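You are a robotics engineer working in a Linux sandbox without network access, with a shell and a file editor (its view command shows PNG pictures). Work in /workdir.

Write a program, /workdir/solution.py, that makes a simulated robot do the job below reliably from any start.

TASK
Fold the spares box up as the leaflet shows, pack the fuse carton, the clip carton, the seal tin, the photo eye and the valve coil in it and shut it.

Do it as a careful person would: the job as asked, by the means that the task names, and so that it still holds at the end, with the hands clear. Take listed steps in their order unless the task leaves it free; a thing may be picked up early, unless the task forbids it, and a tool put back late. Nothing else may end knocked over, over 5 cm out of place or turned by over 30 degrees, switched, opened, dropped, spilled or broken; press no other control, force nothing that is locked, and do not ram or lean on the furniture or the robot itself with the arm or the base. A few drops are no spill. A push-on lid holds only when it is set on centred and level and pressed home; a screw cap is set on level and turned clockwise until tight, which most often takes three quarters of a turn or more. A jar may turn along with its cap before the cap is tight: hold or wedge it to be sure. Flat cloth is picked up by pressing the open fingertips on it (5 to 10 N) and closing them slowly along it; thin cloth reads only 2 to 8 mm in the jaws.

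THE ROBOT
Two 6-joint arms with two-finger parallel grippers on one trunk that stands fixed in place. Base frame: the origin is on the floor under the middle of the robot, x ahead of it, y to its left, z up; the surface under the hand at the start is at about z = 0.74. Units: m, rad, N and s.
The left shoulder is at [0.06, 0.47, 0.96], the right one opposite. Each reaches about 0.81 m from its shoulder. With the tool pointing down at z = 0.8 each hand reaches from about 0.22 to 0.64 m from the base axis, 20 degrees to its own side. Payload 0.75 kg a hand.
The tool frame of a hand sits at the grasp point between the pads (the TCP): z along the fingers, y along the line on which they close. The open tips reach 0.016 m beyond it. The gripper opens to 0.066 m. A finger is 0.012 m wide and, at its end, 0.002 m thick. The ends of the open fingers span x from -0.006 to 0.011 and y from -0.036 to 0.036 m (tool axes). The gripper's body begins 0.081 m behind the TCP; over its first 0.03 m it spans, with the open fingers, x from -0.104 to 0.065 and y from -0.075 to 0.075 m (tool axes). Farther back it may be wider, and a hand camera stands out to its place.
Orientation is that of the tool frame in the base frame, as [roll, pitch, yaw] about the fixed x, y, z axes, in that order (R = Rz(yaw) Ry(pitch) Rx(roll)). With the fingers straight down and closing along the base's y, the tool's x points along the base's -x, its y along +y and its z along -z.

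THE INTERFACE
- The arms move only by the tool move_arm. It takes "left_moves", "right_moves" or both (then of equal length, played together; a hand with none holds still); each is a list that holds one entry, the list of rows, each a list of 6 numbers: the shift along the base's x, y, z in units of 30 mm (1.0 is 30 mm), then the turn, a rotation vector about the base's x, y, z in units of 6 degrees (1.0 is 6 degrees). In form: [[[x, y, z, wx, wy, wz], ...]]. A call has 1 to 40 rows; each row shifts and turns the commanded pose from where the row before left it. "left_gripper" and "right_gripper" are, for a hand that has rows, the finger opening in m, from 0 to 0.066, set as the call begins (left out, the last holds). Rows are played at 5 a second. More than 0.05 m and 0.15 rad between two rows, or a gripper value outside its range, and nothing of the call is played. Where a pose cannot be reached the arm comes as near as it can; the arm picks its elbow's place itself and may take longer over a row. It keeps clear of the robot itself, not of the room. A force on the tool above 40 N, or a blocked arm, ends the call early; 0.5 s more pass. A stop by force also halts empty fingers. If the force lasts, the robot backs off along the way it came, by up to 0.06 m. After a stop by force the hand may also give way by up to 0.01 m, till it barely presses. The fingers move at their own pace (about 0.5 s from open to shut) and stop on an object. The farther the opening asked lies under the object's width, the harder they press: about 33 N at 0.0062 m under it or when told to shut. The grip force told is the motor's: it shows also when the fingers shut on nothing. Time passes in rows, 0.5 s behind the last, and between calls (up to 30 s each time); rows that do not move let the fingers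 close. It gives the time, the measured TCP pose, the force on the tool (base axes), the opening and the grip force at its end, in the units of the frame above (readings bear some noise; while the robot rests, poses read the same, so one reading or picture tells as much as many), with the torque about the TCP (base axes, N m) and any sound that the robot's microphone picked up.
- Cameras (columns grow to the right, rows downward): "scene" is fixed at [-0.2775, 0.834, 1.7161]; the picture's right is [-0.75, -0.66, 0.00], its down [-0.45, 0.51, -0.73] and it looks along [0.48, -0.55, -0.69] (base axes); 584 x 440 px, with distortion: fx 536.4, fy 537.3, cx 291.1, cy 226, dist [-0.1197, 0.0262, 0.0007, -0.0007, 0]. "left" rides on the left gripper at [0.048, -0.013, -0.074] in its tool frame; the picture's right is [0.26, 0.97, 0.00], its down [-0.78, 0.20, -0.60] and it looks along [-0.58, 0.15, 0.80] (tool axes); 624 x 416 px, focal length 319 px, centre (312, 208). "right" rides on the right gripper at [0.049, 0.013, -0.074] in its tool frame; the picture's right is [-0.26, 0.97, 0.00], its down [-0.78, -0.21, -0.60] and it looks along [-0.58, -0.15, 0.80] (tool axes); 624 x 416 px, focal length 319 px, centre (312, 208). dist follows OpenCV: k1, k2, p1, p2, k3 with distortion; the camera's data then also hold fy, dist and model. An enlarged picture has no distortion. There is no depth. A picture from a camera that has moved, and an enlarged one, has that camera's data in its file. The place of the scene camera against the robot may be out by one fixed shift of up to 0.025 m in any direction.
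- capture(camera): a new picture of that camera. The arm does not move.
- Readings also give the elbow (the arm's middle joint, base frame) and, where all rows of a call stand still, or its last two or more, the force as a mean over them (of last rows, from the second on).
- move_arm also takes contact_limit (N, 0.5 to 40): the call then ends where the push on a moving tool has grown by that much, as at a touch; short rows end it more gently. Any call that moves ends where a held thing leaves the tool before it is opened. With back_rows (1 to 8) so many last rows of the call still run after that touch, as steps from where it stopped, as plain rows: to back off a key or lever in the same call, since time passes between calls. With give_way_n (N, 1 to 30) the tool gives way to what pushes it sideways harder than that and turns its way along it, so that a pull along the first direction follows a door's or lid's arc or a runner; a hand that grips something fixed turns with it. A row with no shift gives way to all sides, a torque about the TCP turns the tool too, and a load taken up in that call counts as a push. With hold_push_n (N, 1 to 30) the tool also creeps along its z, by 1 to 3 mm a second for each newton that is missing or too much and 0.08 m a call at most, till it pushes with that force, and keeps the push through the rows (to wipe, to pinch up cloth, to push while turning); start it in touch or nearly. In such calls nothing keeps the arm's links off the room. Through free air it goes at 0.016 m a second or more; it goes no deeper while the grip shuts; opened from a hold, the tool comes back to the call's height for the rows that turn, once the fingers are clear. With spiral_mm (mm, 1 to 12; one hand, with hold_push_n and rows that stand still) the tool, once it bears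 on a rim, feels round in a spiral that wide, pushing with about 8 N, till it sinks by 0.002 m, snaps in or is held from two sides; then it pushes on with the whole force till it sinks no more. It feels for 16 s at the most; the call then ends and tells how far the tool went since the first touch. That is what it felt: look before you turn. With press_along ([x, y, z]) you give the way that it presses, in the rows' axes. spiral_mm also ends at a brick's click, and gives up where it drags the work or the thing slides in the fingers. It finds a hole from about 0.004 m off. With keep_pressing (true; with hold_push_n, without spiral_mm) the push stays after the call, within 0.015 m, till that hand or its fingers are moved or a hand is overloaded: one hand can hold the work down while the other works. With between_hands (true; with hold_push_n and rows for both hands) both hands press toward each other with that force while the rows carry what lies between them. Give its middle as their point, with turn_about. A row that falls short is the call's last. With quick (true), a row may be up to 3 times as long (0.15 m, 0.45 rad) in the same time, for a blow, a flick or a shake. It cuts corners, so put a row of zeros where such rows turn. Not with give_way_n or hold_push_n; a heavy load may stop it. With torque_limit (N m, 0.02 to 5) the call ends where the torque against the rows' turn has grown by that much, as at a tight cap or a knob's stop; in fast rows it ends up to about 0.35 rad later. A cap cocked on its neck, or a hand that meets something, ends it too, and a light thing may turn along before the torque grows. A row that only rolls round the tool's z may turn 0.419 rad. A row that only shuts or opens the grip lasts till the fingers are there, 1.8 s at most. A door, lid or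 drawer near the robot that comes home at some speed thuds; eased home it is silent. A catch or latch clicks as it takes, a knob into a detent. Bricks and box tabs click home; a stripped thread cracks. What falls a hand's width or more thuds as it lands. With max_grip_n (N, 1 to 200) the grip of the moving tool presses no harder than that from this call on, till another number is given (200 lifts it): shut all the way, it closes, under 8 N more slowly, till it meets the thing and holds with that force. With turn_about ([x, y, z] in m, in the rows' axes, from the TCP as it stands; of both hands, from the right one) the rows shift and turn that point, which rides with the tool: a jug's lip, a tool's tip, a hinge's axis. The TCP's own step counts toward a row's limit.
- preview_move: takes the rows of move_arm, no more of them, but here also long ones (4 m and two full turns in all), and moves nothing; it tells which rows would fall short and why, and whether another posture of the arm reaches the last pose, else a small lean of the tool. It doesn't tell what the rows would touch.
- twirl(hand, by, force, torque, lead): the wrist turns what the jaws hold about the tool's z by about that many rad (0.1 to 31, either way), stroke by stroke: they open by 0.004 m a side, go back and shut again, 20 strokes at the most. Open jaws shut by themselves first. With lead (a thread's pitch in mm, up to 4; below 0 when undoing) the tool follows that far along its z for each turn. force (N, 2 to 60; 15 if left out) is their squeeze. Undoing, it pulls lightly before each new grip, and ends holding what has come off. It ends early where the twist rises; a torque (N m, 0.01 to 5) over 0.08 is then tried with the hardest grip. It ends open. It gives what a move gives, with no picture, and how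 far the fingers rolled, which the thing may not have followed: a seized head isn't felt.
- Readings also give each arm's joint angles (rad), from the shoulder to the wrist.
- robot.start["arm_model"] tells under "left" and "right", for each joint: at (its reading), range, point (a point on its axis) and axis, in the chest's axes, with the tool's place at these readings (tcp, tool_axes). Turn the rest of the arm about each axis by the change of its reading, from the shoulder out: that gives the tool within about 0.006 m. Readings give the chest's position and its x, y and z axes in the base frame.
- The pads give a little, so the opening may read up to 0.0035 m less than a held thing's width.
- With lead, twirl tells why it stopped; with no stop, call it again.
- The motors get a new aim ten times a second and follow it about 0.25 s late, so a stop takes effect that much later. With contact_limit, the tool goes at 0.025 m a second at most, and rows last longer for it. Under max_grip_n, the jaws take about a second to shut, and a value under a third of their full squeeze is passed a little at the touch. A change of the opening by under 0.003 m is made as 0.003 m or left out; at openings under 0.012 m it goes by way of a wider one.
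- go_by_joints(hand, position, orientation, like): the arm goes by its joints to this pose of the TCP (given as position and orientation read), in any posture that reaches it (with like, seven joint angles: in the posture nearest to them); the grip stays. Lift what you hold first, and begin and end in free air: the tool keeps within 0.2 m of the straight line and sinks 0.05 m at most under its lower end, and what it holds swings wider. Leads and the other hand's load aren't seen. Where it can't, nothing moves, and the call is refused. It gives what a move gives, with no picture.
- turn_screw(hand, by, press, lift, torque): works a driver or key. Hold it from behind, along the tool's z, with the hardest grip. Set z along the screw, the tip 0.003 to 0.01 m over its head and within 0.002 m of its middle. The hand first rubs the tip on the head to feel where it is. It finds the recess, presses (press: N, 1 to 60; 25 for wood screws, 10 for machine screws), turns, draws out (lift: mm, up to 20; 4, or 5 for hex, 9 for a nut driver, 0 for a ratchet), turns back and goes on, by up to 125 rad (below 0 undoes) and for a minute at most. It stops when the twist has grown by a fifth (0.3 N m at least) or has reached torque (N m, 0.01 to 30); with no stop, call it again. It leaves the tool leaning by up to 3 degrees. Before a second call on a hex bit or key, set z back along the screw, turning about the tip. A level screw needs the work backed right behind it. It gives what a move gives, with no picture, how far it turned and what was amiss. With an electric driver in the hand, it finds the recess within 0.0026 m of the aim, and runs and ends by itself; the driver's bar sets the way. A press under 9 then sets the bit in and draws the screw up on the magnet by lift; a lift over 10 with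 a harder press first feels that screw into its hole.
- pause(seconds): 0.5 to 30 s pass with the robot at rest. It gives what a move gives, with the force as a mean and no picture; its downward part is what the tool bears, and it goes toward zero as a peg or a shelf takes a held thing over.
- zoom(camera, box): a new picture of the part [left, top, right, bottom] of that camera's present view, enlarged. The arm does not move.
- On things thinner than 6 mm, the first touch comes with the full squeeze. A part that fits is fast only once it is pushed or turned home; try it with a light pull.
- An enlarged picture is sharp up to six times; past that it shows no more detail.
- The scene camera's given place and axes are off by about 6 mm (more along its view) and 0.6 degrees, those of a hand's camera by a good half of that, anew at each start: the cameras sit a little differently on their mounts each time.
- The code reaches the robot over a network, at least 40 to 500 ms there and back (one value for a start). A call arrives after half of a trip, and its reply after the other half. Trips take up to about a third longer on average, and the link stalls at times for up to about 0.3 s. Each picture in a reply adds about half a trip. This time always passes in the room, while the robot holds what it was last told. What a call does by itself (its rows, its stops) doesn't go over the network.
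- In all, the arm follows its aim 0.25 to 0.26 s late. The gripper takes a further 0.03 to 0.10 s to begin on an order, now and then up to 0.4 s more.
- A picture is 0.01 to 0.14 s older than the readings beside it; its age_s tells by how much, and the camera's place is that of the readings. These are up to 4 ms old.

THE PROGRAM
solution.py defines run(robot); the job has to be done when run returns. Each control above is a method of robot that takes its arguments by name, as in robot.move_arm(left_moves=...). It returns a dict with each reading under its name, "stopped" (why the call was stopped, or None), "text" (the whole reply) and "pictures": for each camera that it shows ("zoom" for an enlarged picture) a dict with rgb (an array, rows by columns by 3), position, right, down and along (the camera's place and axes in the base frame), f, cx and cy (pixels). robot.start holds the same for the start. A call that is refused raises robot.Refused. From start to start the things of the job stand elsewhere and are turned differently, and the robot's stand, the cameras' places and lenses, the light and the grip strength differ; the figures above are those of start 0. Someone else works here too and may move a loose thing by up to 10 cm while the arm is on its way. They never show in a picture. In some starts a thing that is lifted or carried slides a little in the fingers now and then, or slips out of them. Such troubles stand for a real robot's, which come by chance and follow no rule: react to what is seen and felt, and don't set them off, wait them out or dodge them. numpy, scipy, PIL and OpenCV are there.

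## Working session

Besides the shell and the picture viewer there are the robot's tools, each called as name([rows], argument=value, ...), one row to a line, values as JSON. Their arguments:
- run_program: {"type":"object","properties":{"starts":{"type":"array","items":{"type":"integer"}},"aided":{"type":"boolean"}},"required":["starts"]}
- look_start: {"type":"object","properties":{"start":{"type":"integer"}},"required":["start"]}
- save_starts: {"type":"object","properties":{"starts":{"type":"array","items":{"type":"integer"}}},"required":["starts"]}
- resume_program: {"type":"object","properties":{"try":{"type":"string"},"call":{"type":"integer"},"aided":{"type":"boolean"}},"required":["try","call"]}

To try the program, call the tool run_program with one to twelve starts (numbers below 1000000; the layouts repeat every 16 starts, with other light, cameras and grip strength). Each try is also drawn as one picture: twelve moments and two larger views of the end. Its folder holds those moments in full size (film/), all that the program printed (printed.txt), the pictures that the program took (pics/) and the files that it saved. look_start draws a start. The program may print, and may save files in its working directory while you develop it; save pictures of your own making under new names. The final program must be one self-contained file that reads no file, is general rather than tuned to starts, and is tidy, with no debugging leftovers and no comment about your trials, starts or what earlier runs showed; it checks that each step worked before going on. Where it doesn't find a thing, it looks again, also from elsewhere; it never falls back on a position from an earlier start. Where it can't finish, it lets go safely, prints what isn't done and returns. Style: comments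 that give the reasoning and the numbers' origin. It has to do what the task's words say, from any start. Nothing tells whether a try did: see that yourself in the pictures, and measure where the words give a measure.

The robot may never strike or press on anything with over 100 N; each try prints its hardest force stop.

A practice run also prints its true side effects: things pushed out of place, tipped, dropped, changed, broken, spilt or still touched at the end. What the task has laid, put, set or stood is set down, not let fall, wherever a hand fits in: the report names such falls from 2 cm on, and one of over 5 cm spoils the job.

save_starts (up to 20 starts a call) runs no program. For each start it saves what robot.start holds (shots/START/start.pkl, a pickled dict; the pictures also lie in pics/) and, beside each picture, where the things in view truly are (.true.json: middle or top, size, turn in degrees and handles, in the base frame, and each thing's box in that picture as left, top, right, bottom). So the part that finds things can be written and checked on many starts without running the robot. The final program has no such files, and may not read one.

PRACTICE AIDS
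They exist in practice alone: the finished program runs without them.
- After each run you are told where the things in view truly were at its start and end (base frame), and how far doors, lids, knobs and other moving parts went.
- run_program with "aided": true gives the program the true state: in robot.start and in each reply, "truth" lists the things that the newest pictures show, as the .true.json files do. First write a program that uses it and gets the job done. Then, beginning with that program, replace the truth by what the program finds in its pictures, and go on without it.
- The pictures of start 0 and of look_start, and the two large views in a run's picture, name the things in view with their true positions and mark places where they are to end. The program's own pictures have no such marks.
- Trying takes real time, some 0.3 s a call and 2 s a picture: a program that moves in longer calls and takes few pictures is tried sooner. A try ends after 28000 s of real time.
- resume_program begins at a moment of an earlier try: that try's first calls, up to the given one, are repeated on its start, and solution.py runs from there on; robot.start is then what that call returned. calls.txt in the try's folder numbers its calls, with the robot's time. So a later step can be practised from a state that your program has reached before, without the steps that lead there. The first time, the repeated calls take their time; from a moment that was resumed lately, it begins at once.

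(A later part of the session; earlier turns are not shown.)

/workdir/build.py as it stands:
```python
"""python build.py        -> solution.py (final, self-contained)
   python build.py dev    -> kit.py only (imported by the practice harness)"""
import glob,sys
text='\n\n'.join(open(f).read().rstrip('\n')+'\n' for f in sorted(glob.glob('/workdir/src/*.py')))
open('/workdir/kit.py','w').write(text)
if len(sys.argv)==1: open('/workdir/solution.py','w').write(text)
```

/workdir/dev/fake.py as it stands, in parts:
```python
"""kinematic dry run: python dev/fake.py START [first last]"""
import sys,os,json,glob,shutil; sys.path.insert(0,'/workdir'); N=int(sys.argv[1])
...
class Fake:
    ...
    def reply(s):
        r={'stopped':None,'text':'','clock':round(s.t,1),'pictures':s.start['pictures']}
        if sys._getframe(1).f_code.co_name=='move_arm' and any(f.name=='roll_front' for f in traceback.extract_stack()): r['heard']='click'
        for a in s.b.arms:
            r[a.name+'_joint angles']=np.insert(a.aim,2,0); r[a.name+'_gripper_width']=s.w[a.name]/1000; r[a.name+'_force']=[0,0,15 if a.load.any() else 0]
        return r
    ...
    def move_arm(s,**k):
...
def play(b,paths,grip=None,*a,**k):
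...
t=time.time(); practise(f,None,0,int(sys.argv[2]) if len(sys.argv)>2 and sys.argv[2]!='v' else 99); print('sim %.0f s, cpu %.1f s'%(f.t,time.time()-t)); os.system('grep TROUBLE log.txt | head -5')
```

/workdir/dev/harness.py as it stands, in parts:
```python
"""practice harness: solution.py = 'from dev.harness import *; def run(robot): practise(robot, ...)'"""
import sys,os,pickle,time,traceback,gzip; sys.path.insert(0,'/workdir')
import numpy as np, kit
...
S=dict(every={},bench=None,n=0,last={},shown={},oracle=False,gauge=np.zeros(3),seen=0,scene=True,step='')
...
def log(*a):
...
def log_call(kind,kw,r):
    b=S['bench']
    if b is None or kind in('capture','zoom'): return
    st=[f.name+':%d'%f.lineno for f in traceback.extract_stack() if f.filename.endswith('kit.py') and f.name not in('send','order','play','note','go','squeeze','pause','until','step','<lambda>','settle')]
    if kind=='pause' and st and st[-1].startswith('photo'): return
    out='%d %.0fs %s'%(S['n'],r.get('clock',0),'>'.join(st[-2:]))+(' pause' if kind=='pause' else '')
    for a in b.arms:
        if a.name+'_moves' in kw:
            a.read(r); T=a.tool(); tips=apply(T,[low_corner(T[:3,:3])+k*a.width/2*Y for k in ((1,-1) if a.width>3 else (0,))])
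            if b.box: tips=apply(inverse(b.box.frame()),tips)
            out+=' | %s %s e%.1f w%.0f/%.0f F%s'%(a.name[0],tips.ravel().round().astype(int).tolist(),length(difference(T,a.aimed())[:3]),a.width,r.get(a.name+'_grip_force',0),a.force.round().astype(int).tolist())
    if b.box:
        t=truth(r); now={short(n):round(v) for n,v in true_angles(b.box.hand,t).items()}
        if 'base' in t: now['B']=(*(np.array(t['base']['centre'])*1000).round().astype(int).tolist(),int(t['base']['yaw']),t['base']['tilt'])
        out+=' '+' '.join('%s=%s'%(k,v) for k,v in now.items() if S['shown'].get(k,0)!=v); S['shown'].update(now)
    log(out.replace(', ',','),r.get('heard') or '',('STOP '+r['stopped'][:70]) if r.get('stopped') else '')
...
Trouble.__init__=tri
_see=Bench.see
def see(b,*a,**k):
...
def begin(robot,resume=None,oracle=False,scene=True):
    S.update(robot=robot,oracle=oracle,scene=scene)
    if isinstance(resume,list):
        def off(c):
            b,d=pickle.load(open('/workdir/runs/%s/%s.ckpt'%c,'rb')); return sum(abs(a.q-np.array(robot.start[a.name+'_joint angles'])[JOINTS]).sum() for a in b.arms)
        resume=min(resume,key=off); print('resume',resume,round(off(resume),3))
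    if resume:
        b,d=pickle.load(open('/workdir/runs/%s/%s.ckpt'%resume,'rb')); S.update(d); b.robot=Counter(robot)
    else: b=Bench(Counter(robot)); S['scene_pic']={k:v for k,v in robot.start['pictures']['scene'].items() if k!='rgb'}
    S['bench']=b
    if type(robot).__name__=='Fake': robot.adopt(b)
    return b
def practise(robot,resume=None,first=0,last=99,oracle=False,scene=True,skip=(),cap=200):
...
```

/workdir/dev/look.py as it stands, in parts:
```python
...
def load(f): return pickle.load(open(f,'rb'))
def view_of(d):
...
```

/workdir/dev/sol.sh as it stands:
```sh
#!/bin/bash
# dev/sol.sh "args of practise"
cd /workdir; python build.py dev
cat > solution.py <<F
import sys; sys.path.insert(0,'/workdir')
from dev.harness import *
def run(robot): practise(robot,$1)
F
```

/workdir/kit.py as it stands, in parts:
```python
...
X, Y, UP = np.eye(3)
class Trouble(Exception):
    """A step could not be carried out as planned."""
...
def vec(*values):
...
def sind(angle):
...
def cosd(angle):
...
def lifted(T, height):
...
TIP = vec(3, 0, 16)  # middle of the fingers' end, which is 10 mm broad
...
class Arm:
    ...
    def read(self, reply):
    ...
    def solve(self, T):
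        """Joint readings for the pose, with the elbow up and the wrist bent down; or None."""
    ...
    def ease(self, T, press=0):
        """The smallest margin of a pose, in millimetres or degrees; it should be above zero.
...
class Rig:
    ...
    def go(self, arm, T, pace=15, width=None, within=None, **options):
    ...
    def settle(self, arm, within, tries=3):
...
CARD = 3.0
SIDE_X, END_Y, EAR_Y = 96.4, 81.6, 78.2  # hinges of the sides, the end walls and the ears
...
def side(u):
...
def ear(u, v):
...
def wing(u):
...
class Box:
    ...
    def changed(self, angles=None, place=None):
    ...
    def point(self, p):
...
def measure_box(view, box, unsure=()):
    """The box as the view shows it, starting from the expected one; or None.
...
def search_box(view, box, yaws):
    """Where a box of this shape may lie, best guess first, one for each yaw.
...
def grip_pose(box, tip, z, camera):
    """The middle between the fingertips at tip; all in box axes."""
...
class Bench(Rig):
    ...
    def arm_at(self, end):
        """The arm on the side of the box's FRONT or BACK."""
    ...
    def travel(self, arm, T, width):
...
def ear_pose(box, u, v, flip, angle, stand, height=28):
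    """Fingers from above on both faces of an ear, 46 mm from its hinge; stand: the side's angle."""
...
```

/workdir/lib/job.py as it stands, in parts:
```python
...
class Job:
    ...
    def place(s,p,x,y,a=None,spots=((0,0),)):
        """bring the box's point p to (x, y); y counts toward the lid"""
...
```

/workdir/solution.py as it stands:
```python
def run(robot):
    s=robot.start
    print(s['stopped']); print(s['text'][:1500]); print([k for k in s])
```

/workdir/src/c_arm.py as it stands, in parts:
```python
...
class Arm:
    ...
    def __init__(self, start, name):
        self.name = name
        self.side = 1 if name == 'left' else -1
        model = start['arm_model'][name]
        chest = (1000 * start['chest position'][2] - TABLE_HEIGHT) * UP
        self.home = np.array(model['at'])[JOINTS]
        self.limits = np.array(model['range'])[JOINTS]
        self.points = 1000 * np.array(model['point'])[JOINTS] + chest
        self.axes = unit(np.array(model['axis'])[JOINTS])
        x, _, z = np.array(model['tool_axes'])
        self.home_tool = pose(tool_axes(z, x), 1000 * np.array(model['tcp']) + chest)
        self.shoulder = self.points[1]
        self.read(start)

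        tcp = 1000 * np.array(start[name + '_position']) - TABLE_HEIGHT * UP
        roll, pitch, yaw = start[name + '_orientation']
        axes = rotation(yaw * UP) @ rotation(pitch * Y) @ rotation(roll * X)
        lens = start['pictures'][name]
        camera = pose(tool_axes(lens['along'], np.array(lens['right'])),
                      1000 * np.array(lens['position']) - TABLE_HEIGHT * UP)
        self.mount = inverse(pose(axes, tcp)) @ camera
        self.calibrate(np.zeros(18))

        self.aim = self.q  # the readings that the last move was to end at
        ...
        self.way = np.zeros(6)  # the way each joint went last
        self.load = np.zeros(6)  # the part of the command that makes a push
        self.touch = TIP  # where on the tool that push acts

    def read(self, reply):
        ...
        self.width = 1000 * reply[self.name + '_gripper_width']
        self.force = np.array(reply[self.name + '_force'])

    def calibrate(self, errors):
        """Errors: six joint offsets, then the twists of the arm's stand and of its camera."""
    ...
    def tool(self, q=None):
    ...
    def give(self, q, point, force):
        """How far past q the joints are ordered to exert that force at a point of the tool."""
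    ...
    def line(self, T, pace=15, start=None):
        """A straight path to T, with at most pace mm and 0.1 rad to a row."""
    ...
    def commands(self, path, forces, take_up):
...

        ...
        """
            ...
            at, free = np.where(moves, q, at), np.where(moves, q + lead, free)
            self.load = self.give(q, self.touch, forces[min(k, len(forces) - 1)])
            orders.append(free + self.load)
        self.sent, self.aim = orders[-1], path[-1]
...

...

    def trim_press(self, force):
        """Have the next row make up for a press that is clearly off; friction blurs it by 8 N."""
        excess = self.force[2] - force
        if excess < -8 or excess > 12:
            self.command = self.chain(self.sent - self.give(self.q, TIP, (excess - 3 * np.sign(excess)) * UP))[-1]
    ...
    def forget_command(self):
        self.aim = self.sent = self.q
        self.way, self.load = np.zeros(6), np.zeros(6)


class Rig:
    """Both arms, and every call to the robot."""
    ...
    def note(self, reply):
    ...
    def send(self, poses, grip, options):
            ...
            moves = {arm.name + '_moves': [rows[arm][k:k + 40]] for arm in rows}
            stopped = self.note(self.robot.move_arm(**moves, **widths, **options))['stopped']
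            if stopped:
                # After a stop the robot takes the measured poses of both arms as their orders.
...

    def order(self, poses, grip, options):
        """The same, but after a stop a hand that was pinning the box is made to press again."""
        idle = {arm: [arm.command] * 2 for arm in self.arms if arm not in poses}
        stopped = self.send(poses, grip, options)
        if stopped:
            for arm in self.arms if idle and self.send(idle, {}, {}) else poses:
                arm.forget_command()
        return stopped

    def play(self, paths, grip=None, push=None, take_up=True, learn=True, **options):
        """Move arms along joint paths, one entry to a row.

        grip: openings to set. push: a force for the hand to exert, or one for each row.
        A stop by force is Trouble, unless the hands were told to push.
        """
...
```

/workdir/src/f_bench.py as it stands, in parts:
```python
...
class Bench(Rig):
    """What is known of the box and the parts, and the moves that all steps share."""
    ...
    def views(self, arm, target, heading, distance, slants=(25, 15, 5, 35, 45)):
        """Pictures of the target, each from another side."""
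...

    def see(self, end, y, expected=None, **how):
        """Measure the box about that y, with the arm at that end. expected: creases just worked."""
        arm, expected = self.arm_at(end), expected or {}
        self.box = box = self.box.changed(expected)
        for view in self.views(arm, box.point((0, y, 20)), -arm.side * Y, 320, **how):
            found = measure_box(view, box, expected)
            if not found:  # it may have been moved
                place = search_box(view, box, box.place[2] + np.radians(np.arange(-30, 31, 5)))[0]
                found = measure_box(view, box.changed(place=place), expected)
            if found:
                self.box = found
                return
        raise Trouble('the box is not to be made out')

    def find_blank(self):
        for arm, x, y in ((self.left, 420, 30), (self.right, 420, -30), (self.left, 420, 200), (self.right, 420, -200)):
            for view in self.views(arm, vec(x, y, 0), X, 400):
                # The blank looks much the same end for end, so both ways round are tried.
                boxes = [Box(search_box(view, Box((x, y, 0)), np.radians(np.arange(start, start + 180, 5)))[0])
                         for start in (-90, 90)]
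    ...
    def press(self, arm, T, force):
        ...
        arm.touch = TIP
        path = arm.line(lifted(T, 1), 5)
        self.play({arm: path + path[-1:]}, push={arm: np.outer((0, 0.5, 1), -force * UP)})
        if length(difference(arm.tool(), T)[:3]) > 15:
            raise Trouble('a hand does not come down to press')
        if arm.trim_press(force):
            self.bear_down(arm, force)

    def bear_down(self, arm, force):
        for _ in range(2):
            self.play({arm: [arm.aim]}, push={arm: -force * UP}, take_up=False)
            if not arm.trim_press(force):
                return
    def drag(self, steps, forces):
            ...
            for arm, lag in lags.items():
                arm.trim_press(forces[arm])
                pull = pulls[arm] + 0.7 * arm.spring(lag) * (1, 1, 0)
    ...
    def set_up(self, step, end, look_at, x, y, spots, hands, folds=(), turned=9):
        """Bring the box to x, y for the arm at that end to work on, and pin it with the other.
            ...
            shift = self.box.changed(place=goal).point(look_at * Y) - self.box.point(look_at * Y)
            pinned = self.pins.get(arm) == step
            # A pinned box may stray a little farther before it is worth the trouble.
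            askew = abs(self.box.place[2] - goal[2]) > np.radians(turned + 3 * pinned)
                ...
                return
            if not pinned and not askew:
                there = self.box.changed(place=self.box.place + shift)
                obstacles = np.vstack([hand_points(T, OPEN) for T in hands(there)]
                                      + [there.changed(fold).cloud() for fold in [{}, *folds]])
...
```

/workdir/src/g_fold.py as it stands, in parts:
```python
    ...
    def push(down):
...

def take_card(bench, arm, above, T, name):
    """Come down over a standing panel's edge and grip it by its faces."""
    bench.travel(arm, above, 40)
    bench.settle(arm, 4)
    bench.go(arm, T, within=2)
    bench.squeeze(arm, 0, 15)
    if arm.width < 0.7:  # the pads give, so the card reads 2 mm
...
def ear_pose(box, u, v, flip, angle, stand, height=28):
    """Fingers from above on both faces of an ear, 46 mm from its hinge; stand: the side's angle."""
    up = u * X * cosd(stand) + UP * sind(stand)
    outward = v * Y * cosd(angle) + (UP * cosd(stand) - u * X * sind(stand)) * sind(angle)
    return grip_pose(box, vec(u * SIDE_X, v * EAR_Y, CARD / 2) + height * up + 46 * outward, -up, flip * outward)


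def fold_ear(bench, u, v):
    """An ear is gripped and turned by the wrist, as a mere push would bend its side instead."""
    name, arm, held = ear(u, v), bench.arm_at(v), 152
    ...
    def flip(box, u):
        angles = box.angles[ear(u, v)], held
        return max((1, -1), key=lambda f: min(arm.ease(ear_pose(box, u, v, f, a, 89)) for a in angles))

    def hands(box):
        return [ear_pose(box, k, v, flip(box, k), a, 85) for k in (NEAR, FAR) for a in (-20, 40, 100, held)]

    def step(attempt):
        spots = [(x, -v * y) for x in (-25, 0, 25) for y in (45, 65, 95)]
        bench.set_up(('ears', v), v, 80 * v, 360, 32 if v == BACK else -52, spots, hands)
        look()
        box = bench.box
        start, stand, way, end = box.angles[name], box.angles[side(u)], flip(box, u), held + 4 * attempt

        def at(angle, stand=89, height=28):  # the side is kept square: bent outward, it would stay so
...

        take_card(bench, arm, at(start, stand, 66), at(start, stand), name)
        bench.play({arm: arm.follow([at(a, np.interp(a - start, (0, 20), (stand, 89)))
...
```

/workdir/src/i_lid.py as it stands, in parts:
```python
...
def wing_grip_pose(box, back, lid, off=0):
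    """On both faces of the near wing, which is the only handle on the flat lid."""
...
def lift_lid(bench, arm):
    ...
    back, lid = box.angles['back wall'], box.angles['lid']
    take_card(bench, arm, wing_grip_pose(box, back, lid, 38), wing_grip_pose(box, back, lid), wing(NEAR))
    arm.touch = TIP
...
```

```bash
cd /workdir && cat > /tmp/e.py <<'E'
import sys; sys.path.insert(0,'/workdir')
from dev.harness import *
for run,c,u,v in (('073_start1','c312',NEAR,BACK),('073_start6','c338',NEAR,FRONT),('073_start6','c281',NEAR,BACK),('073_start6','c297',FAR,BACK),('073_start6','c338',FAR,FRONT)):
    b,d=pickle.load(open(f'runs/{run}/{c}.ckpt','rb')); arm=b.arm_at(v); print(run,ear(u,v),b.box.place.round(2),np.degrees(arm.limits[3:]).round().tolist())
    for f in (1,-1):
        print(' ',f,end=' ')
        for a in (-40,-20,0,40,80,120,152,164):
            T=ear_pose(b.box,u,v,f,a,89); q=arm.solve(T); print('%d:%s/%d'%(a,'-' if q is None else int(np.degrees(q[5])),arm.ease(T)),end=' ')
        print()
E
python /tmp/e.py
```

```text
073_start1 near back ear [350.56  30.8   -0.14] [[-175.0, 175.0], [-105.0, 126.0], [-175.0, 175.0]]
  1 -40:4/-2 -20:-18/11 0:-40/12 40:-82/27 80:-121/21 120:-158/3 152:172/-3 164:162/1 
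  -1 -40:-/-99 -20:161/1 0:139/12 40:96/29 80:58/33 120:21/36 152:-6/20 164:-17/13 
073_start6 near front ear [363.92 -50.63  -0.06] [[-175.0, 175.0], [-105.0, 126.0], [-175.0, 175.0]]
  1 -40:17/-13 -20:-5/-4 0:-27/8 40:-70/21 80:-110/22 120:-147/8 152:-/-99 164:172/-3 
  -1 -40:-162/-17 -20:174/-7 0:152/6 40:108/27 80:68/32 120:31/35 152:3/22 164:-7/12 
073_start6 near back ear [358.2   31.46  -0.16] [[-175.0, 175.0], [-105.0, 126.0], [-175.0, 175.0]]
  1 -40:2/5 -20:-19/11 0:-41/21 40:-83/26 80:-122/21 120:-159/2 152:171/-3 164:160/2 
  -1 -40:-/-99 -20:160/2 0:137/13 40:95/31 80:56/35 120:20/38 152:-8/27 164:-18/19 
073_start6 far back ear [357.91  30.61  -0.16] [[-175.0, 175.0], [-105.0, 126.0], [-175.0, 175.0]]
  1 -40:-98/19 -20:-78/34 0:-57/41 40:-15/41 80:27/41 120:69/41 152:102/20 164:114/11 
  -1 -40:81/18 -20:100/32 0:121/21 40:164/0 80:-151/6 120:-109/27 152:-77/19 164:-65/9 
073_start6 far front ear [363.92 -50.63  -0.06] [[-175.0, 175.0], [-105.0, 126.0], [-175.0, 175.0]]
  1 -40:-90/37 -20:-70/42 0:-49/42 40:-6/42 80:36/42 120:78/42 152:110/27 164:121/21 
  -1 -40:88/38 -20:108/28 0:129/17 40:172/-3 80:-143/10 120:-100/32 152:-69/42 164:-57/40 
```

```bash
cd /workdir && python - <<'E'
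p='src/g_fold.py'; s=open(p).read()
s=s.replace('''def take_card(bench, arm, above, T, name):
    """Come down over a standing panel's edge and grip it by its faces."""
    bench.travel(arm, above, 40)
    bench.settle(arm, 4)
    bench.go(arm, T, within=2)
''','''def take_card(bench, arm, name, above, *poses):
    """Come down over a standing panel's edge, go through the poses and grip it by its faces."""
    bench.travel(arm, above, 40)
    bench.settle(arm, 4)
    for T in poses:
        bench.go(arm, T, within=2)
''')
s=s.replace('''    """Fingers from above on both faces of an ear, 46 mm from its hinge; stand: the side's angle."""
    up = u * X * cosd(stand) + UP * sind(stand)
    outward = v * Y * cosd(angle) + (UP * cosd(stand) - u * X * sind(stand)) * sind(angle)
    return grip_pose(box, vec(u * SIDE_X, v * EAR_Y, CARD / 2) + height * up + 46 * outward, -up, flip * outward)
''','''    """Fingers from above on both faces of an ear, 46 mm from its hinge; stand: the side's angle.

    The wrist has no turn to spare for an ear that is bent outward, so it then only shifts.
    """
    up = u * X * cosd(stand) + UP * sind(stand)
    outward, camera = (v * Y * cosd(a) + (UP * cosd(stand) - u * X * sind(stand)) * sind(a) for a in (angle, max(angle, 0)))
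    return grip_pose(box, vec(u * SIDE_X, v * EAR_Y, CARD / 2) + height * up + 46 * outward, -up, flip * camera)
''')
s=s.replace('''        angles = box.angles[ear(u, v)], held
        return max((1, -1), key=lambda f: min(arm.ease(ear_pose(box, u, v, f, a, 89)) for a in angles))
''','''        angles = np.linspace(box.angles[ear(u, v)], held, 20)
        return max((1, -1), key=lambda f: min(arm.ease(ear_pose(box, u, v, f, a, 89)) for a in angles))
''')
s=s.replace('''        return [ear_pose(box, k, v, flip(box, k), a, 85) for k in (NEAR, FAR) for a in (-20, 40, 100, held)]
''','''        return [ear_pose(box, k, v, way, a, 85)
                for k in (NEAR, FAR) for way in [flip(box, k)] for a in (-20, 40, 100, held)]
''')
s=s.replace('''        start, stand, way, end = box.angles[name], box.angles[side(u)], flip(box, u), held + 4 * attempt
''','''        found, stand, way = box.angles[name], box.angles[side(u)], flip(box, u)
        start, end = max(found, 0), held + 4 * attempt
''')
s=s.replace("take_card(bench, arm, at(start, stand, 66), at(start, stand), name)","take_card(bench, arm, name, at(found, stand, 66), at(found, stand), at(start, stand))")
open(p,'w').write(s)
p='src/i_lid.py'; s=open(p).read()
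s=s.replace("take_card(bench, arm, wing_grip_pose(box, back, lid, 38), wing_grip_pose(box, back, lid), wing(NEAR))","take_card(bench, arm, wing(NEAR), wing_grip_pose(box, back, lid, 38), wing_grip_pose(box, back, lid))")
open(p,'w').write(s)
E
python build.py dev; python /tmp/e.py | head -6;  for n in 3 11 10; do echo == $n; grep "SEE\|TROUBLE\|=====" runs/073_start$n/log.txt | awk '/===== 8/,/===== 13/' | sed 's/err \[[^]]*\]//; s/near /n/g; s/far /f/g; s/ wall//g;s/  */ /g' | cut -c1-130 ; done
```

```text
073_start1 near back ear [350.56  30.8   -0.14] [[-175.0, 175.0], [-105.0, 126.0], [-175.0, 175.0]]
  1 -40:-35/-1 -20:-37/12 0:-40/12 40:-82/27 80:-121/21 120:-158/3 152:172/-3 164:162/1 
  -1 -40:143/0 -20:141/11 0:139/12 40:96/29 80:58/33 120:21/36 152:-6/20 164:-17/13 
073_start6 near front ear [363.92 -50.63  -0.06] [[-175.0, 175.0], [-105.0, 126.0], [-175.0, 175.0]]
  1 -40:-22/-14 -20:-24/-1 0:-27/8 40:-70/21 80:-110/22 120:-147/8 152:-/-99 164:172/-3 
  -1 -40:157/-14 -20:154/-1 0:152/6 40:108/27 80:68/32 120:31/35 152:3/22 164:-7/12 
== 3
===== 8 raise and lock the front
 SEE 393 ok [373.2 -21.3 -2.1] 
 SEE 417 ok [373.3 -19.4 -1.8] front -0(0) top 2(-0) inner 5(8)
 SEE 434 ok [373.5 -20.3 -1.8] front 47(50) top 9(1) inner 8(10)
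 SEE 453 ok [373.6 -18.1 -1.9] front 51(51) top 41(58) inner 39(20)
 SEE 501 ok [382.8 -11.4 0.4] front 90(90) top 95(79) inner 93(100) nfront ear 86(90)
===== 9 crease the nwing
 SEE 515 ok [397.3 -55.7 1.7] top 95(79) inner 93(100) nfront ear 86(90)
 SEE 540 ok [395.5 -58.5 0.5] top 95(79) inner 93(100) nfront ear 86(90) nwing 12(13)
 SEE 548 ok [396.2 -60.3 -0.6] top 95(79) inner 93(100) nfront ear 86(90) nwing 93(92)
===== 10 crease the fwing
 SEE 558 ok [372.5 -56.7 0.7] top 94(79) inner 94(100) nfront ear 86(90)
 SEE 579 ok [374.5 -54.3 3. ] top 94(79) inner 94(100) nfront ear 86(90) fwing 4(4)
 SEE 585 ok [392. -62.8 2.1] top 94(79) inner 94(100) nfront ear 86(90)
 SEE 610 ok [394.4 -59.9 4.6] top 94(79) inner 94(100) nfront ear 86(90) fwing 13(16)
 SEE 621 ok [395. -58.8 5.4] top 94(79) inner 94(100) nfront ear 86(90) fwing 97(96)
===== 11 crease the flap
 SEE 626 ok [394.7 -59.4 5.5] top 93(79) inner 94(100) nfront ear 86(90)
 SEE 650 ok [396.3 -58.8 5.4] top 93(79) inner 94(100) flap 14(13) nfront ear 86(90)
 SEE 661 ok [396.5 -60.4 5.3] top 93(79) inner 94(100) flap 71(74) nfront ear 86(90)
===== 12 set the box square
 SEE 680 ok [383.4 -7.4 2.7] top 94(79) inner 94(100) nfront ear 85(90)
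 SEE 689 ok [375.9 -1.7 2.4] top 94(79) inner 94(100) nfront ear 85(90)
===== 13 pack the fuse carton
== 11
===== 8 raise and lock the front
 SEE 342 ok [389.1 -17.5 -7.5] ffront ear 87(91)
 SEE 369 ok [388.8 -16.7 -7.2] front -0(0) top 4(-0) inner 7(12) ffront ear 86(91)
 SEE 383 ok [387.4 -16.3 -7.2] front 49(50) top 8(1) inner 8(14) nfront ear 87(90) ffront ear 86(91)
 SEE 405 ok [387.3 -16. -7.2] front 50(51) top 42(58) inner 41(20) ffront ear 86(89)
 SEE 445 ok [391.7 -11. -5.8] front 90(90) top 96(80) inner 92(99) ffront ear 85(90)
===== 9 crease the nwing
 SEE 459 ok [368.3 -33. -12.1] top 96(80) inner 92(99) ffront ear 85(90)
 SEE 482 ok [380.6 -60. -6.2] top 96(80) inner 92(99) nfront ear 86(90) ffront ear 85(90)
 SEE 496 ok [363.4 -55.7 -4.6] top 96(80) inner 92(99) nfront ear 86(90) ffront ear 85(90)
 SEE 521 ok [363.5 -56. -4.6] front 93(90) top 96(80) inner 92(99) nfront ear 86(90) nwing 14(16) ffront ear 85(90)
 SEE 529 ok [364.2 -56.3 -4.9] front 94(90) top 96(80) inner 92(99) nfront ear 86(90) nwing 97(96) ffront ear 85(90)
===== 10 crease the fwing
 SEE 543 ok [350.4 -59.8 -3.8] front 94(90) top 96(80) inner 92(99) nfront ear 86(90) ffront ear 85(90)
 SEE 567 ok [352. -58.1 -1.3] front 94(90) top 96(80) inner 92(99) nfront ear 86(90) ffront ear 85(90) fwing 12(14)
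 SEE 576 ok [366.2 -55.5 -1.4] front 94(90) top 97(80) inner 92(99) nfront ear 86(90) ffront ear 85(90)
 SEE 584 ok [365.5 -55.2 -1.4] front 94(90) top 97(80) inner 92(99) nfront ear 86(90) ffront ear 85(90) fwing 100(98)
===== 11 crease the flap
 SEE 595 ok [357.3 -59.2 -0.9] front 94(90) top 97(80) inner 92(99) nfront ear 86(90) ffront ear 85(90)
 SEE 620 ok [357. -58.5 -0.9] front 93(90) top 96(80) inner 92(99) flap 17(16) nfront ear 86(90) ffront ear 85(90)
 SEE 628 ok [357.3 -59.9 -0.9] front 93(90) top 96(80) inner 92(99) flap 71(74) nfront ear 86(90) ffront ear 85(90)
===== 12 set the box square
 SEE 641 ok [372.4 -2.1 -0.6] top 96(80) inner 92(99) nfront ear 86(90) ffront ear 85(90)
===== 13 pack the fuse carton
== 10
===== 8 raise and lock the front
 SEE 334 ok [372.4 -20.8 -2.3] 
 SEE 358 ok [373.2 -17.9 -2.1] front -0(-0) top 7(0) inner 11(19)
 SEE 375 ok [373.2 -18.1 -2.1] front 48(49) top 12(1) inner 8(20) nfront ear 86(90) ffront ear 84(89)
 SEE 393 ok [373.4 -18. -2.2] front 51(52) top 47(57) inner 41(23) ffront ear 84(89)
 SEE 416 ok [381.9 -12.9 0.5] front 90(90) top 93(80) inner 95(100) nfront ear 86(90) ffront ear 84(90)
===== 9 crease the nwing
 SEE 429 ok [408.7 -58.4 -0.6] top 93(80) inner 95(100) nfront ear 86(90) ffront ear 84(90)
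 SEE 452 ok [407.7 -60.5 -1.5] top 93(80) inner 95(100) nfront ear 86(90) nwing 13(16) ffront ear 84(90)
 SEE 462 ok [408.1 -61.4 -1.9] top 93(80) inner 95(100) nfront ear 86(90) nwing 94(93) ffront ear 84(90)
===== 10 crease the fwing
 SEE 474 ok [377.2 -59.9 2.1] top 93(80) inner 95(100) nfront ear 86(90) ffront ear 84(90)
 SEE 496 ok [379.2 -57.4 4.5] front 93(90) top 93(80) inner 95(100) nfront ear 86(90) ffront ear 84(90) fwing 9(11)
 SEE 505 ok [393.9 -54.1 4.5] top 92(80) inner 95(100) nfront ear 86(90) ffront ear 84(90)
 SEE 516 ok [394.3 -54.1 4.9] top 92(80) inner 95(100) nfront ear 86(90) ffront ear 84(90) fwing 99(98)
===== 11 crease the flap
 SEE 526 ok [388.3 -67. 5.4] top 92(80) inner 95(100) nfront ear 86(90) ffront ear 84(90)
 SEE 549 ok [387.5 -67.4 5.2] top 92(80) inner 95(100) flap 16(16) nfront ear 86(90) ffront ear 84(90)
 SEE 557 ok [388.2 -68.2 5.3] top 92(80) inner 95(100) flap 73(76) nfront ear 86(90) ffront ear 84(90)
===== 12 set the box square
 SEE 580 ok [373.8 -5.5 0.7] top 92(80) inner 96(100) nfront ear 85(90) ffront ear 84(90)
 SEE 588 ok [373.7 -6.1 0.5] top 93(80) inner 96(100) nfront ear 85(90) ffront ear 84(90)
===== 13 pack the fuse carton
```

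```bash
cd /workdir && cat dev/boxes.py | head -30; cat dev/v.py; python dev/v.py 073_start4 221,224,227,230
```

```text
"""re-run measure_box on saved sightings: python dev/boxes.py RUN... ; prints the bad ones"""
import sys; sys.path.insert(0,'/workdir')
from dev.look import *
n=0;E=[]
for f in sorted(sum([glob.glob('runs/%s*/data/*box.pkl'%r) for r in sys.argv[1:]],[])):
    b=load(f)
    if b['true'] is None: continue
    v=view_of(load(f.rsplit('/',1)[0]+'/%03d_view.pkl'%b['view'])); m=measure_box(v,b['box'],b['unsure']); t=b['true']; n+=1
    tag=f.split('/')[1]+'/%d'%b['view']
    if m is None:
        m=measure_box(v,b['box'].changed(place=search_box(v,b['box'],b['box'].place[2]+np.radians(np.arange(-30,31,5)))[0]),b['unsure']); tag+=' searched'
    if m is None: print(tag,'NONE',((b['box'].place-t.place)*[1,1,57.3]).round()); continue
    e=(m.place-t.place)*[1,1,57.3]; E.append(e)
    bad={k:(round(m.angles[k]),round(t.angles[k])) for k in b['unsure'] if abs(m.angles[k]-t.angles[k])>4 and k not in('wall top','inner wall') and t.angles[k]!=b['box'].angles[k]}
    if bad or abs(e).max()>3.5 or 'sea' in tag: print(tag,e.round(1),bad)
print(n,'rms',np.sqrt(np.mean(np.array(E)**2,0)).round(2))
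"""show saved views (with optional mask of hue): python dev/v.py RUN n1,n2 [hue] """
import sys; sys.path.insert(0,'/workdir')
from dev.look import *
ims=[]
for n in sys.argv[2].split(','):
    d=load(glob.glob('runs/%s*/data/%03d_view.pkl'%(sys.argv[1],int(n)))[0]); v=view_of(d); ims.append(draw(v,label=n))
    if len(sys.argv)>3:
        m=colour_mask(v,eval(sys.argv[3])); im=ims[-1]//2; im[m]=(0,255,255); ims.append(im)
sheet(ims,2 if len(ims)<5 else 3,1 if len(ims)<5 else .8)
```

View /tmp/a.png

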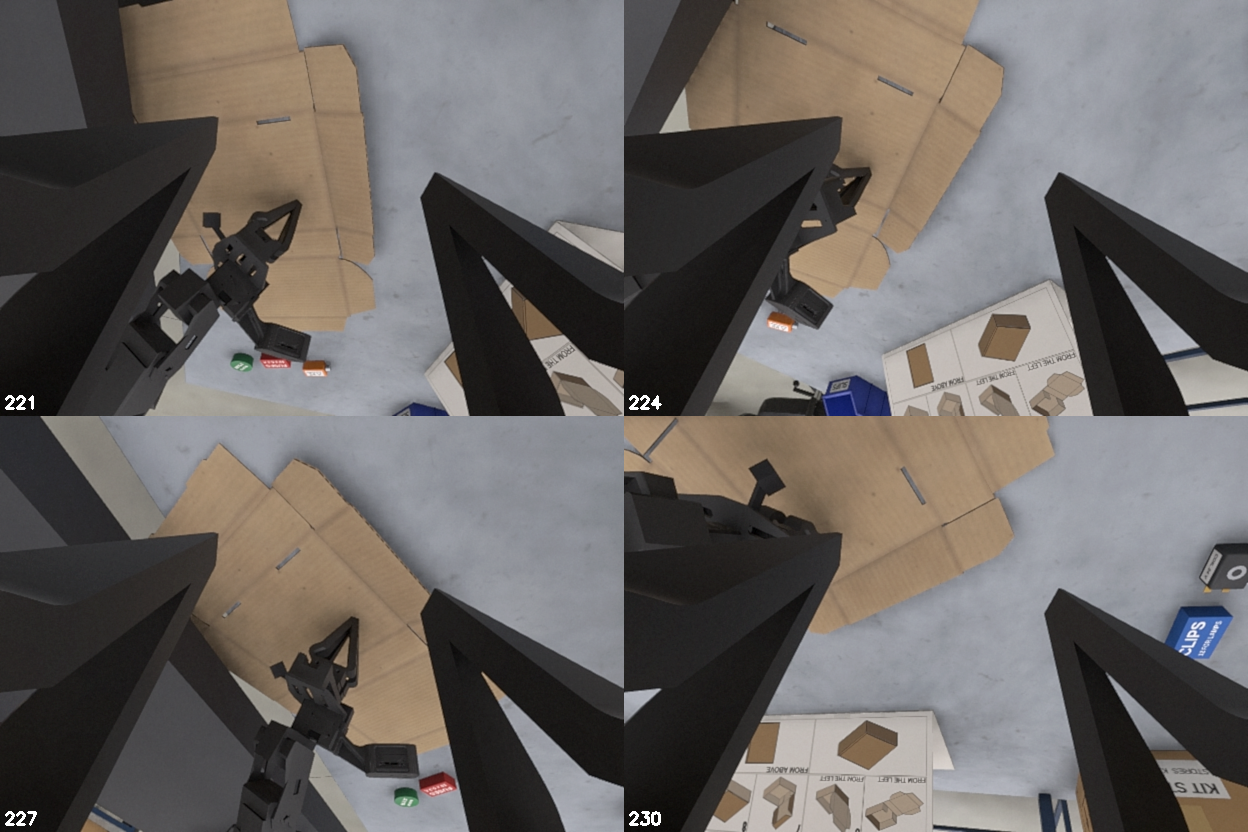

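```bash
cd /workdir && python - <<'E'
p='src/f_bench.py'; s=open(p).read()
a=s.index("    def see(self"); b=s.index("    def find_blank")
s=s[:a]+'''    def see(self, end, y, expected=None, **how):
        """Measure the box about that y, with the arm at that end. expected: creases just worked."""
        arm, expected, before = self.arm_at(end), expected or {}, self.box
        self.box = box = before.changed(expected)

        def guesses(view):
            yield box
            for shape in (box, before)[:1 + bool(expected)]:  # it may have slid away instead of folding
                for place in search_box(view, shape, box.place[2] + np.radians(np.arange(-40, 41, 5)))[:2]:
                    yield shape.changed(place=place)

        for view in self.views(arm, box.point((0, y, 20)), -arm.side * Y, 320, **how):
            for guess in guesses(view):
                if found := measure_box(view, guess, expected):
                    self.box = found
                    return
        raise Trouble('the box is not to be made out')

'''+s[b:]
s=s.replace("            pinned = self.pins.get(arm) == step\n","            pinned = self.pins.get(arm) == step and arm.force[2] > 3\n")
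s=s.replace('''            if not pinned and not askew:
                there''','''            if not pinned and not askew:
                self.pins.pop(arm, None)
                there''')
s=s.replace('''        if arm.trim_press(force):
            self.bear_down(arm, force)''','''        if arm.trim_press():
            self.bear_down(arm, force)''')
s=s.replace("if not arm.trim_press(force):","if not arm.trim_press():").replace("arm.trim_press(forces[arm])","arm.trim_press()")
open(p,'w').write(s)

p='src/c_arm.py'; s=open(p).read()
s=s.replace('''        self.load = np.zeros(6)  # the part of the command that makes a push
        self.touch = TIP  # where on the tool that push acts
''','''        self.push = np.zeros(3)  # the force that the hand is to exert
        self.touch = TIP  # where on the tool that force acts
        self.load = np.zeros(6)  # the part of the joints' order that makes it
''')
s=s.replace('''        self.force = np.array(reply[self.name + '_force'])
''','''        self.force = np.array(reply[self.name + '_force'])
        self.clenched = self.width < 0.7 and reply[self.name + '_grip_force'] > 3
''')
s=s.replace('''            self.load = self.give(q, self.touch, forces[min(k, len(forces) - 1)])
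''','''            self.push = forces[min(k, len(forces) - 1)]
            self.load = self.give(q, self.touch, self.push)
''')
s=s.replace('''    def trim_press(self, force):
        """Have the next row make up for a press that is clearly off; friction blurs it by 8 N."""
        excess = self.force[2] - force
        if excess < -8 or excess > 12:''','''    def trim_press(self):
        """Have the next row make up for a press that is clearly off; friction blurs it by 8 N."""
        excess = self.force[2] + self.push[2]
        if self.push[2] < 0 and not -8 < excess < 12:''')
s=s.replace('''        self.way, self.load = np.zeros(6), np.zeros(6)


class Rig''','''        self.way, self.load, self.push = np.zeros(6), np.zeros(6), np.zeros(3)


class Rig''')
s=s.replace('''            stopped = self.note(self.robot.move_arm(**moves, **widths, **options))['stopped']
''','''            clenched = [arm for arm in self.arms if arm.clenched and not grip.get(arm)]
            stopped = self.note(self.robot.move_arm(**moves, **widths, **options))['stopped']
            # A force stop just after the last row is not told, but it also slackens empty fingers.
            if not stopped and not all(arm.clenched for arm in clenched):
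                stopped = 'by force'
''')
a=s.index("    def order(self"); b=s.index("    def play(self")
s=s[:a]+'''    def order(self, poses, grip, options):
        """The same, but after a stop a hand that was pinning the box is made to press again."""
        idle = {arm: [arm.command] * 2 for arm in self.arms if arm not in poses}
        stopped = self.send(poses, grip, options)
        if stopped:
            shut = {arm: 0 for arm in idle if arm.width < 0.7}
            again = idle and self.send(idle, shut, {})
            if not again and any(arm.trim_press() for arm in idle):
                again = self.send(idle, {}, {})
            for arm in self.arms if again else poses:
                arm.forget_command()
        return stopped

'''+s[b:]
open(p,'w').write(s)
p='src/g_fold.py'; s=open(p).read()
s=s.replace("bench.set_up(('ears', v), v, 80 * v, 360,","bench.set_up(('ears', v), v, 80 * v, 370,")
open(p,'w').write(s)
p='dev/fake.py'; s=open(p).read()
s=s.replace("r[a.name+'_force']=[0,0,15 if a.load.any() else 0]","r[a.name+'_force']=[0,0,-a.push[2]]; r[a.name+'_grip_force']=20")
open(p,'w').write(s)
p='dev/harness.py'; s=open(p).read()
s=s.replace("    S['bench']=b\n","    S['bench']=b\n    for a in b.arms: a.__dict__.setdefault('push',-18*UP*a.load.any()); a.__dict__.setdefault('clenched',False)\n")
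s=s.replace("_see=Bench.see","""_send=Rig.send
def send(b,*a):
    r=_send(b,*a)
    if r=='by force': log('  SILENT STOP')
    return r
Rig.send=send
_see=Bench.see""")
open(p,'w').write(s)
E
python build.py dev; cat > /tmp/e.py <<'E'
import sys; sys.path.insert(0,'/workdir')
from dev.look import *
import time
before=load('runs/073_start4/c210.ckpt')[0].box
for n in (221,224,227,230,233):
    b=load('runs/073_start4/data/%03d_box.pkl'%n); v=view_of(load('runs/073_start4/data/%03d_view.pkl'%n)); t=b['true']
    for shape in (before,):
        t0=time.time()
        for place in search_box(v,shape,before.place[2]+np.radians(np.arange(-40,41,5)))[:2]:
            m=measure_box(v,shape.changed(place=place),b['unsure']); print(n,((place-t.place)*[1,1,57.3]).round(),m and (((m.place-t.place)*[1,1,57.3]).round(),{k:round(m.angles[k]) for k in b['unsure']}),round(time.time()-t0,1))
E
python /tmp/e.py
```

```text
221 [-8. -5.  3.] (array([-1., -0., -0.]), {'far side': 21, 'far front ear': 0, 'far back ear': 2}) 3.4
221 [ 4. -1. -2.] (array([-1., -0., -0.]), {'far side': 21, 'far front ear': 0, 'far back ear': 1}) 6.6
224 [ 0. -9.  3.] (array([-1., -1., -0.]), {'far side': 16, 'far front ear': -1, 'far back ear': 4}) 3.1
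224 [ 4.  3. -2.] (array([-1., -1., -0.]), {'far side': 16, 'far front ear': 0, 'far back ear': 3}) 6.1
227 [-4. -5.  3.] (array([ 0., -1., -0.]), {'far side': 22, 'far front ear': 0, 'far back ear': 0}) 3.5
227 [-4. -5. -2.] (array([ 0., -1., -0.]), {'far side': 22, 'far front ear': 0, 'far back ear': 0}) 6.9
230 [ 8. -5.  3.] (array([ 0.,  1., -0.]), {'far side': 18, 'far front ear': 0, 'far back ear': 2}) 3.2
230 [ 0. -1. -2.] (array([ 0.,  1., -0.]), {'far side': 19, 'far front ear': 0, 'far back ear': 2}) 6.4
233 [-4. -1. -2.] (array([ 0., -1., -0.]), {'far side': 21, 'far front ear': 0, 'far back ear': 1}) 3.1
233 [-4. -5.  3.] (array([ 0., -1., -0.]), {'far side': 21, 'far front ear': 0, 'far back ear': 1}) 6.4
```

```bash
cd /workdir && python - <<'E'
p='src/c_arm.py'; s=open(p).read()
s=s.replace("        self.clenched = self.width < 0.7 and reply[self.name + '_grip_force'] > 3\n","        self.grip = reply[self.name + '_grip_force']\n")
s=s.replace("clenched = [arm for arm in self.arms if arm.clenched and not grip.get(arm)]","clenched = [arm for arm in self.arms if arm.width < 0.7 and arm.grip > 8 and not grip.get(arm)]")
s=s.replace("if not stopped and not all(arm.clenched for arm in clenched):","if not stopped and any(arm.grip < 2 for arm in clenched):")
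open(p,'w').write(s)
p='dev/harness.py'; s=open(p).read()
s=s.replace("setdefault('clenched',False)","setdefault('grip',0)")
s=s.replace("a.read(r); T=a.tool()","a=copy.copy(a); a.read(r); T=a.tool()").replace("import sys,os,pickle","import copy,sys,os,pickle")
open(p,'w').write(s)
E
grep -ho " w[01]/[0-9]* " runs/07[03]_start*/log.txt | sort | uniq -c | sort -k2 -t/ -n | tr '\n' ' '; echo; grep -H " w[01]/[0-9] " runs/07[03]_start*/log.txt | awk -F: '{c[$1]++; if(c[$1]<3) print}' | cut -c1-150
```

```text
    146  w0/0        9  w0/1        1  w0/2        1  w1/2        1  w1/3        5  w0/4        1  w0/9        6  w0/10        5  w0/11        3  w0/14       41  w0/15       73  w0/16      300  w0/17      293  w0/18      231  w0/19       66  w0/20      218  w0/21      109  w0/22      236  w0/23      330  w0/24      236  w0/25      746  w0/26        7  w0/27  
runs/070_start1/log.txt:94 154s move_part:1755>pick_up:1747 | l [-45,398,8] e1.1 w0/4 F[-2,-1,1]   
runs/070_start1/log.txt:95 155s let_go:1077>relax:466 | l [-46,398,8] e1.1 w0/4 F[-2,-1,0]   
runs/070_start11/log.txt:553 1269s square:1224>press:1178 | r [-1,-32,3] e2.4 w0/0 F[-2,-4,0] B=(373,-22,741,-4,0)  STOP stopped in row 5 (right hand)
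runs/070_start11/log.txt:555 1272s press:1180>bear_down:1184 | r [-1,-33,3] e0.6 w0/0 F[5,5,33]   
runs/070_start14/log.txt:237 469s fold_flat:1409>pinch:1343 | l [-12,63,4] e6.1 w0/0 F[-7,9,22] B=(345,-42,741,2,0)  
runs/070_start14/log.txt:243 481s set_up:1261>drag:1197 | l [3,59,5] e9.5 w0/0 F[-11,6,24] B=(360,-47,741,2,0)  
runs/070_start3/log.txt:153 256s put_aside:1803>move_part:1760 | r [92,-330,47] e4.1 w0/9 F[6,2,-3]   
runs/070_start3/log.txt:323 495s fold_flat:1409>pinch:1343 | l [-24,15,4] e130.9 w0/0 F[-1,9,7] B=(360,-44,741,-7,0)  
runs/070_start6/log.txt:761 1501s move_part:1755>pick_up:1747 | r [126,-493,9] e2.2 w0/0 F[2,0,-2]   
runs/070_start6/log.txt:762 1502s let_go:1077>relax:466 | r [126,-493,9] e0.0 w0/0 F[-2,1,-2]   
runs/073_start10/log.txt:564 1235s square:1248>press:1193 | r [-4,-36,2] e7.4 w0/0 F[-2,-2,0] B=(385,-72,741,6,0)  STOP stopped in row 5 (right hand):
runs/073_start10/log.txt:566 1238s press:1197>bear_down:1201 | r [-5,-37,2] e0.9 w0/0 F[2,2,28]   
runs/073_start4/log.txt:234 470s let_go:1111>relax:478 | r [-6,37,21] e18.8 w0/0 F[1,1,-4] B=(292,-9,742,-156,0)  
runs/073_start4/log.txt:235 472s fold_flat:1437>let_go:1114 | r [-19,30,79] e29.2 w0/0 F[3,6,-3] nbe=1  
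```

```bash
cd /workdir && python - <<'E'
p='src/c_arm.py'; s=open(p).read()
s=s.replace("arm.width < 0.7 and arm.grip > 8","arm.width < 0.7 and arm.grip > 13")
open(p,'w').write(s)
p='src/f_bench.py'; s=open(p).read()
s=s.replace('''        path = arm.line(lifted(T, 1), 5)
        self.play({arm: path + path[-1:]}, push={arm: np.outer((0, 0.5, 1), -force * UP)})
''','''        path = arm.line(lifted(T, 1), 5)
        shares = [0] * (len(path) - 1) + [0.15, 0.4, 0.7, 1]  # a push that came sooner would make it strike
        self.play({arm: path + path[-1:] * 3}, push={arm: np.outer(shares, -force * UP)})
''')
s=s.replace("self.play({arm: [arm.aim]}, push={arm: -force * UP}, take_up=False)","self.play({arm: [arm.aim]}, {arm: 0}, {arm: -force * UP}, take_up=False)")
open(p,'w').write(s)
E
python build.py dev; python dev/fake.py 4 2>&1 | tail -8 | cut -c1-200 & python dev/fake.py 11 2>&1 > /tmp/f1.txt; wait; tail -8 /tmp/f1.txt | cut -c1-200; dev/sol.sh "scene=False,cap=220"
```

```text
  !! 154 clear the work area pick_up>travel leaflet? 556.5
  !! 157 clear the work area move_part>pick_up leaflet? 584.7
  !! 160 clear the work area put_aside>move_part leaflet? 606.5
  !! 240 fold up the near side fold_flat>pinch hands -1.5
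  !! 313 turn in the near front ear fold_ear hands -2.3
real 20 s calls 0:60 1:109 2:49 3:37 4:26 5:15 6:25 7:15 8:78 9:41 10:38 11:37 12:12 13:23 14:23 15:23 16:22 17:23 18:37 19:8 total 701
sim 1308 s, cpu 20.5 s
  !! 324 raise and lock the front wall roll_front>travel ease right [ -6.6 283.9  98.2  39.2 -52.8]
  !! 325 raise and lock the front wall roll_front>arc ease right [ -6.6 328.6  98.2  39.2 -52.8]
  !! 401 crease the far wing fold_flat>pinch hands -1.0
real 20 s calls 0:61 1:45 2:39 3:37 4:25 5:15 6:25 7:15 8:78 9:41 10:37 11:37 12:22 13:23 14:24 15:23 16:21 17:23 18:38 19:8 total 637
sim 1218 s, cpu 20.2 s
```

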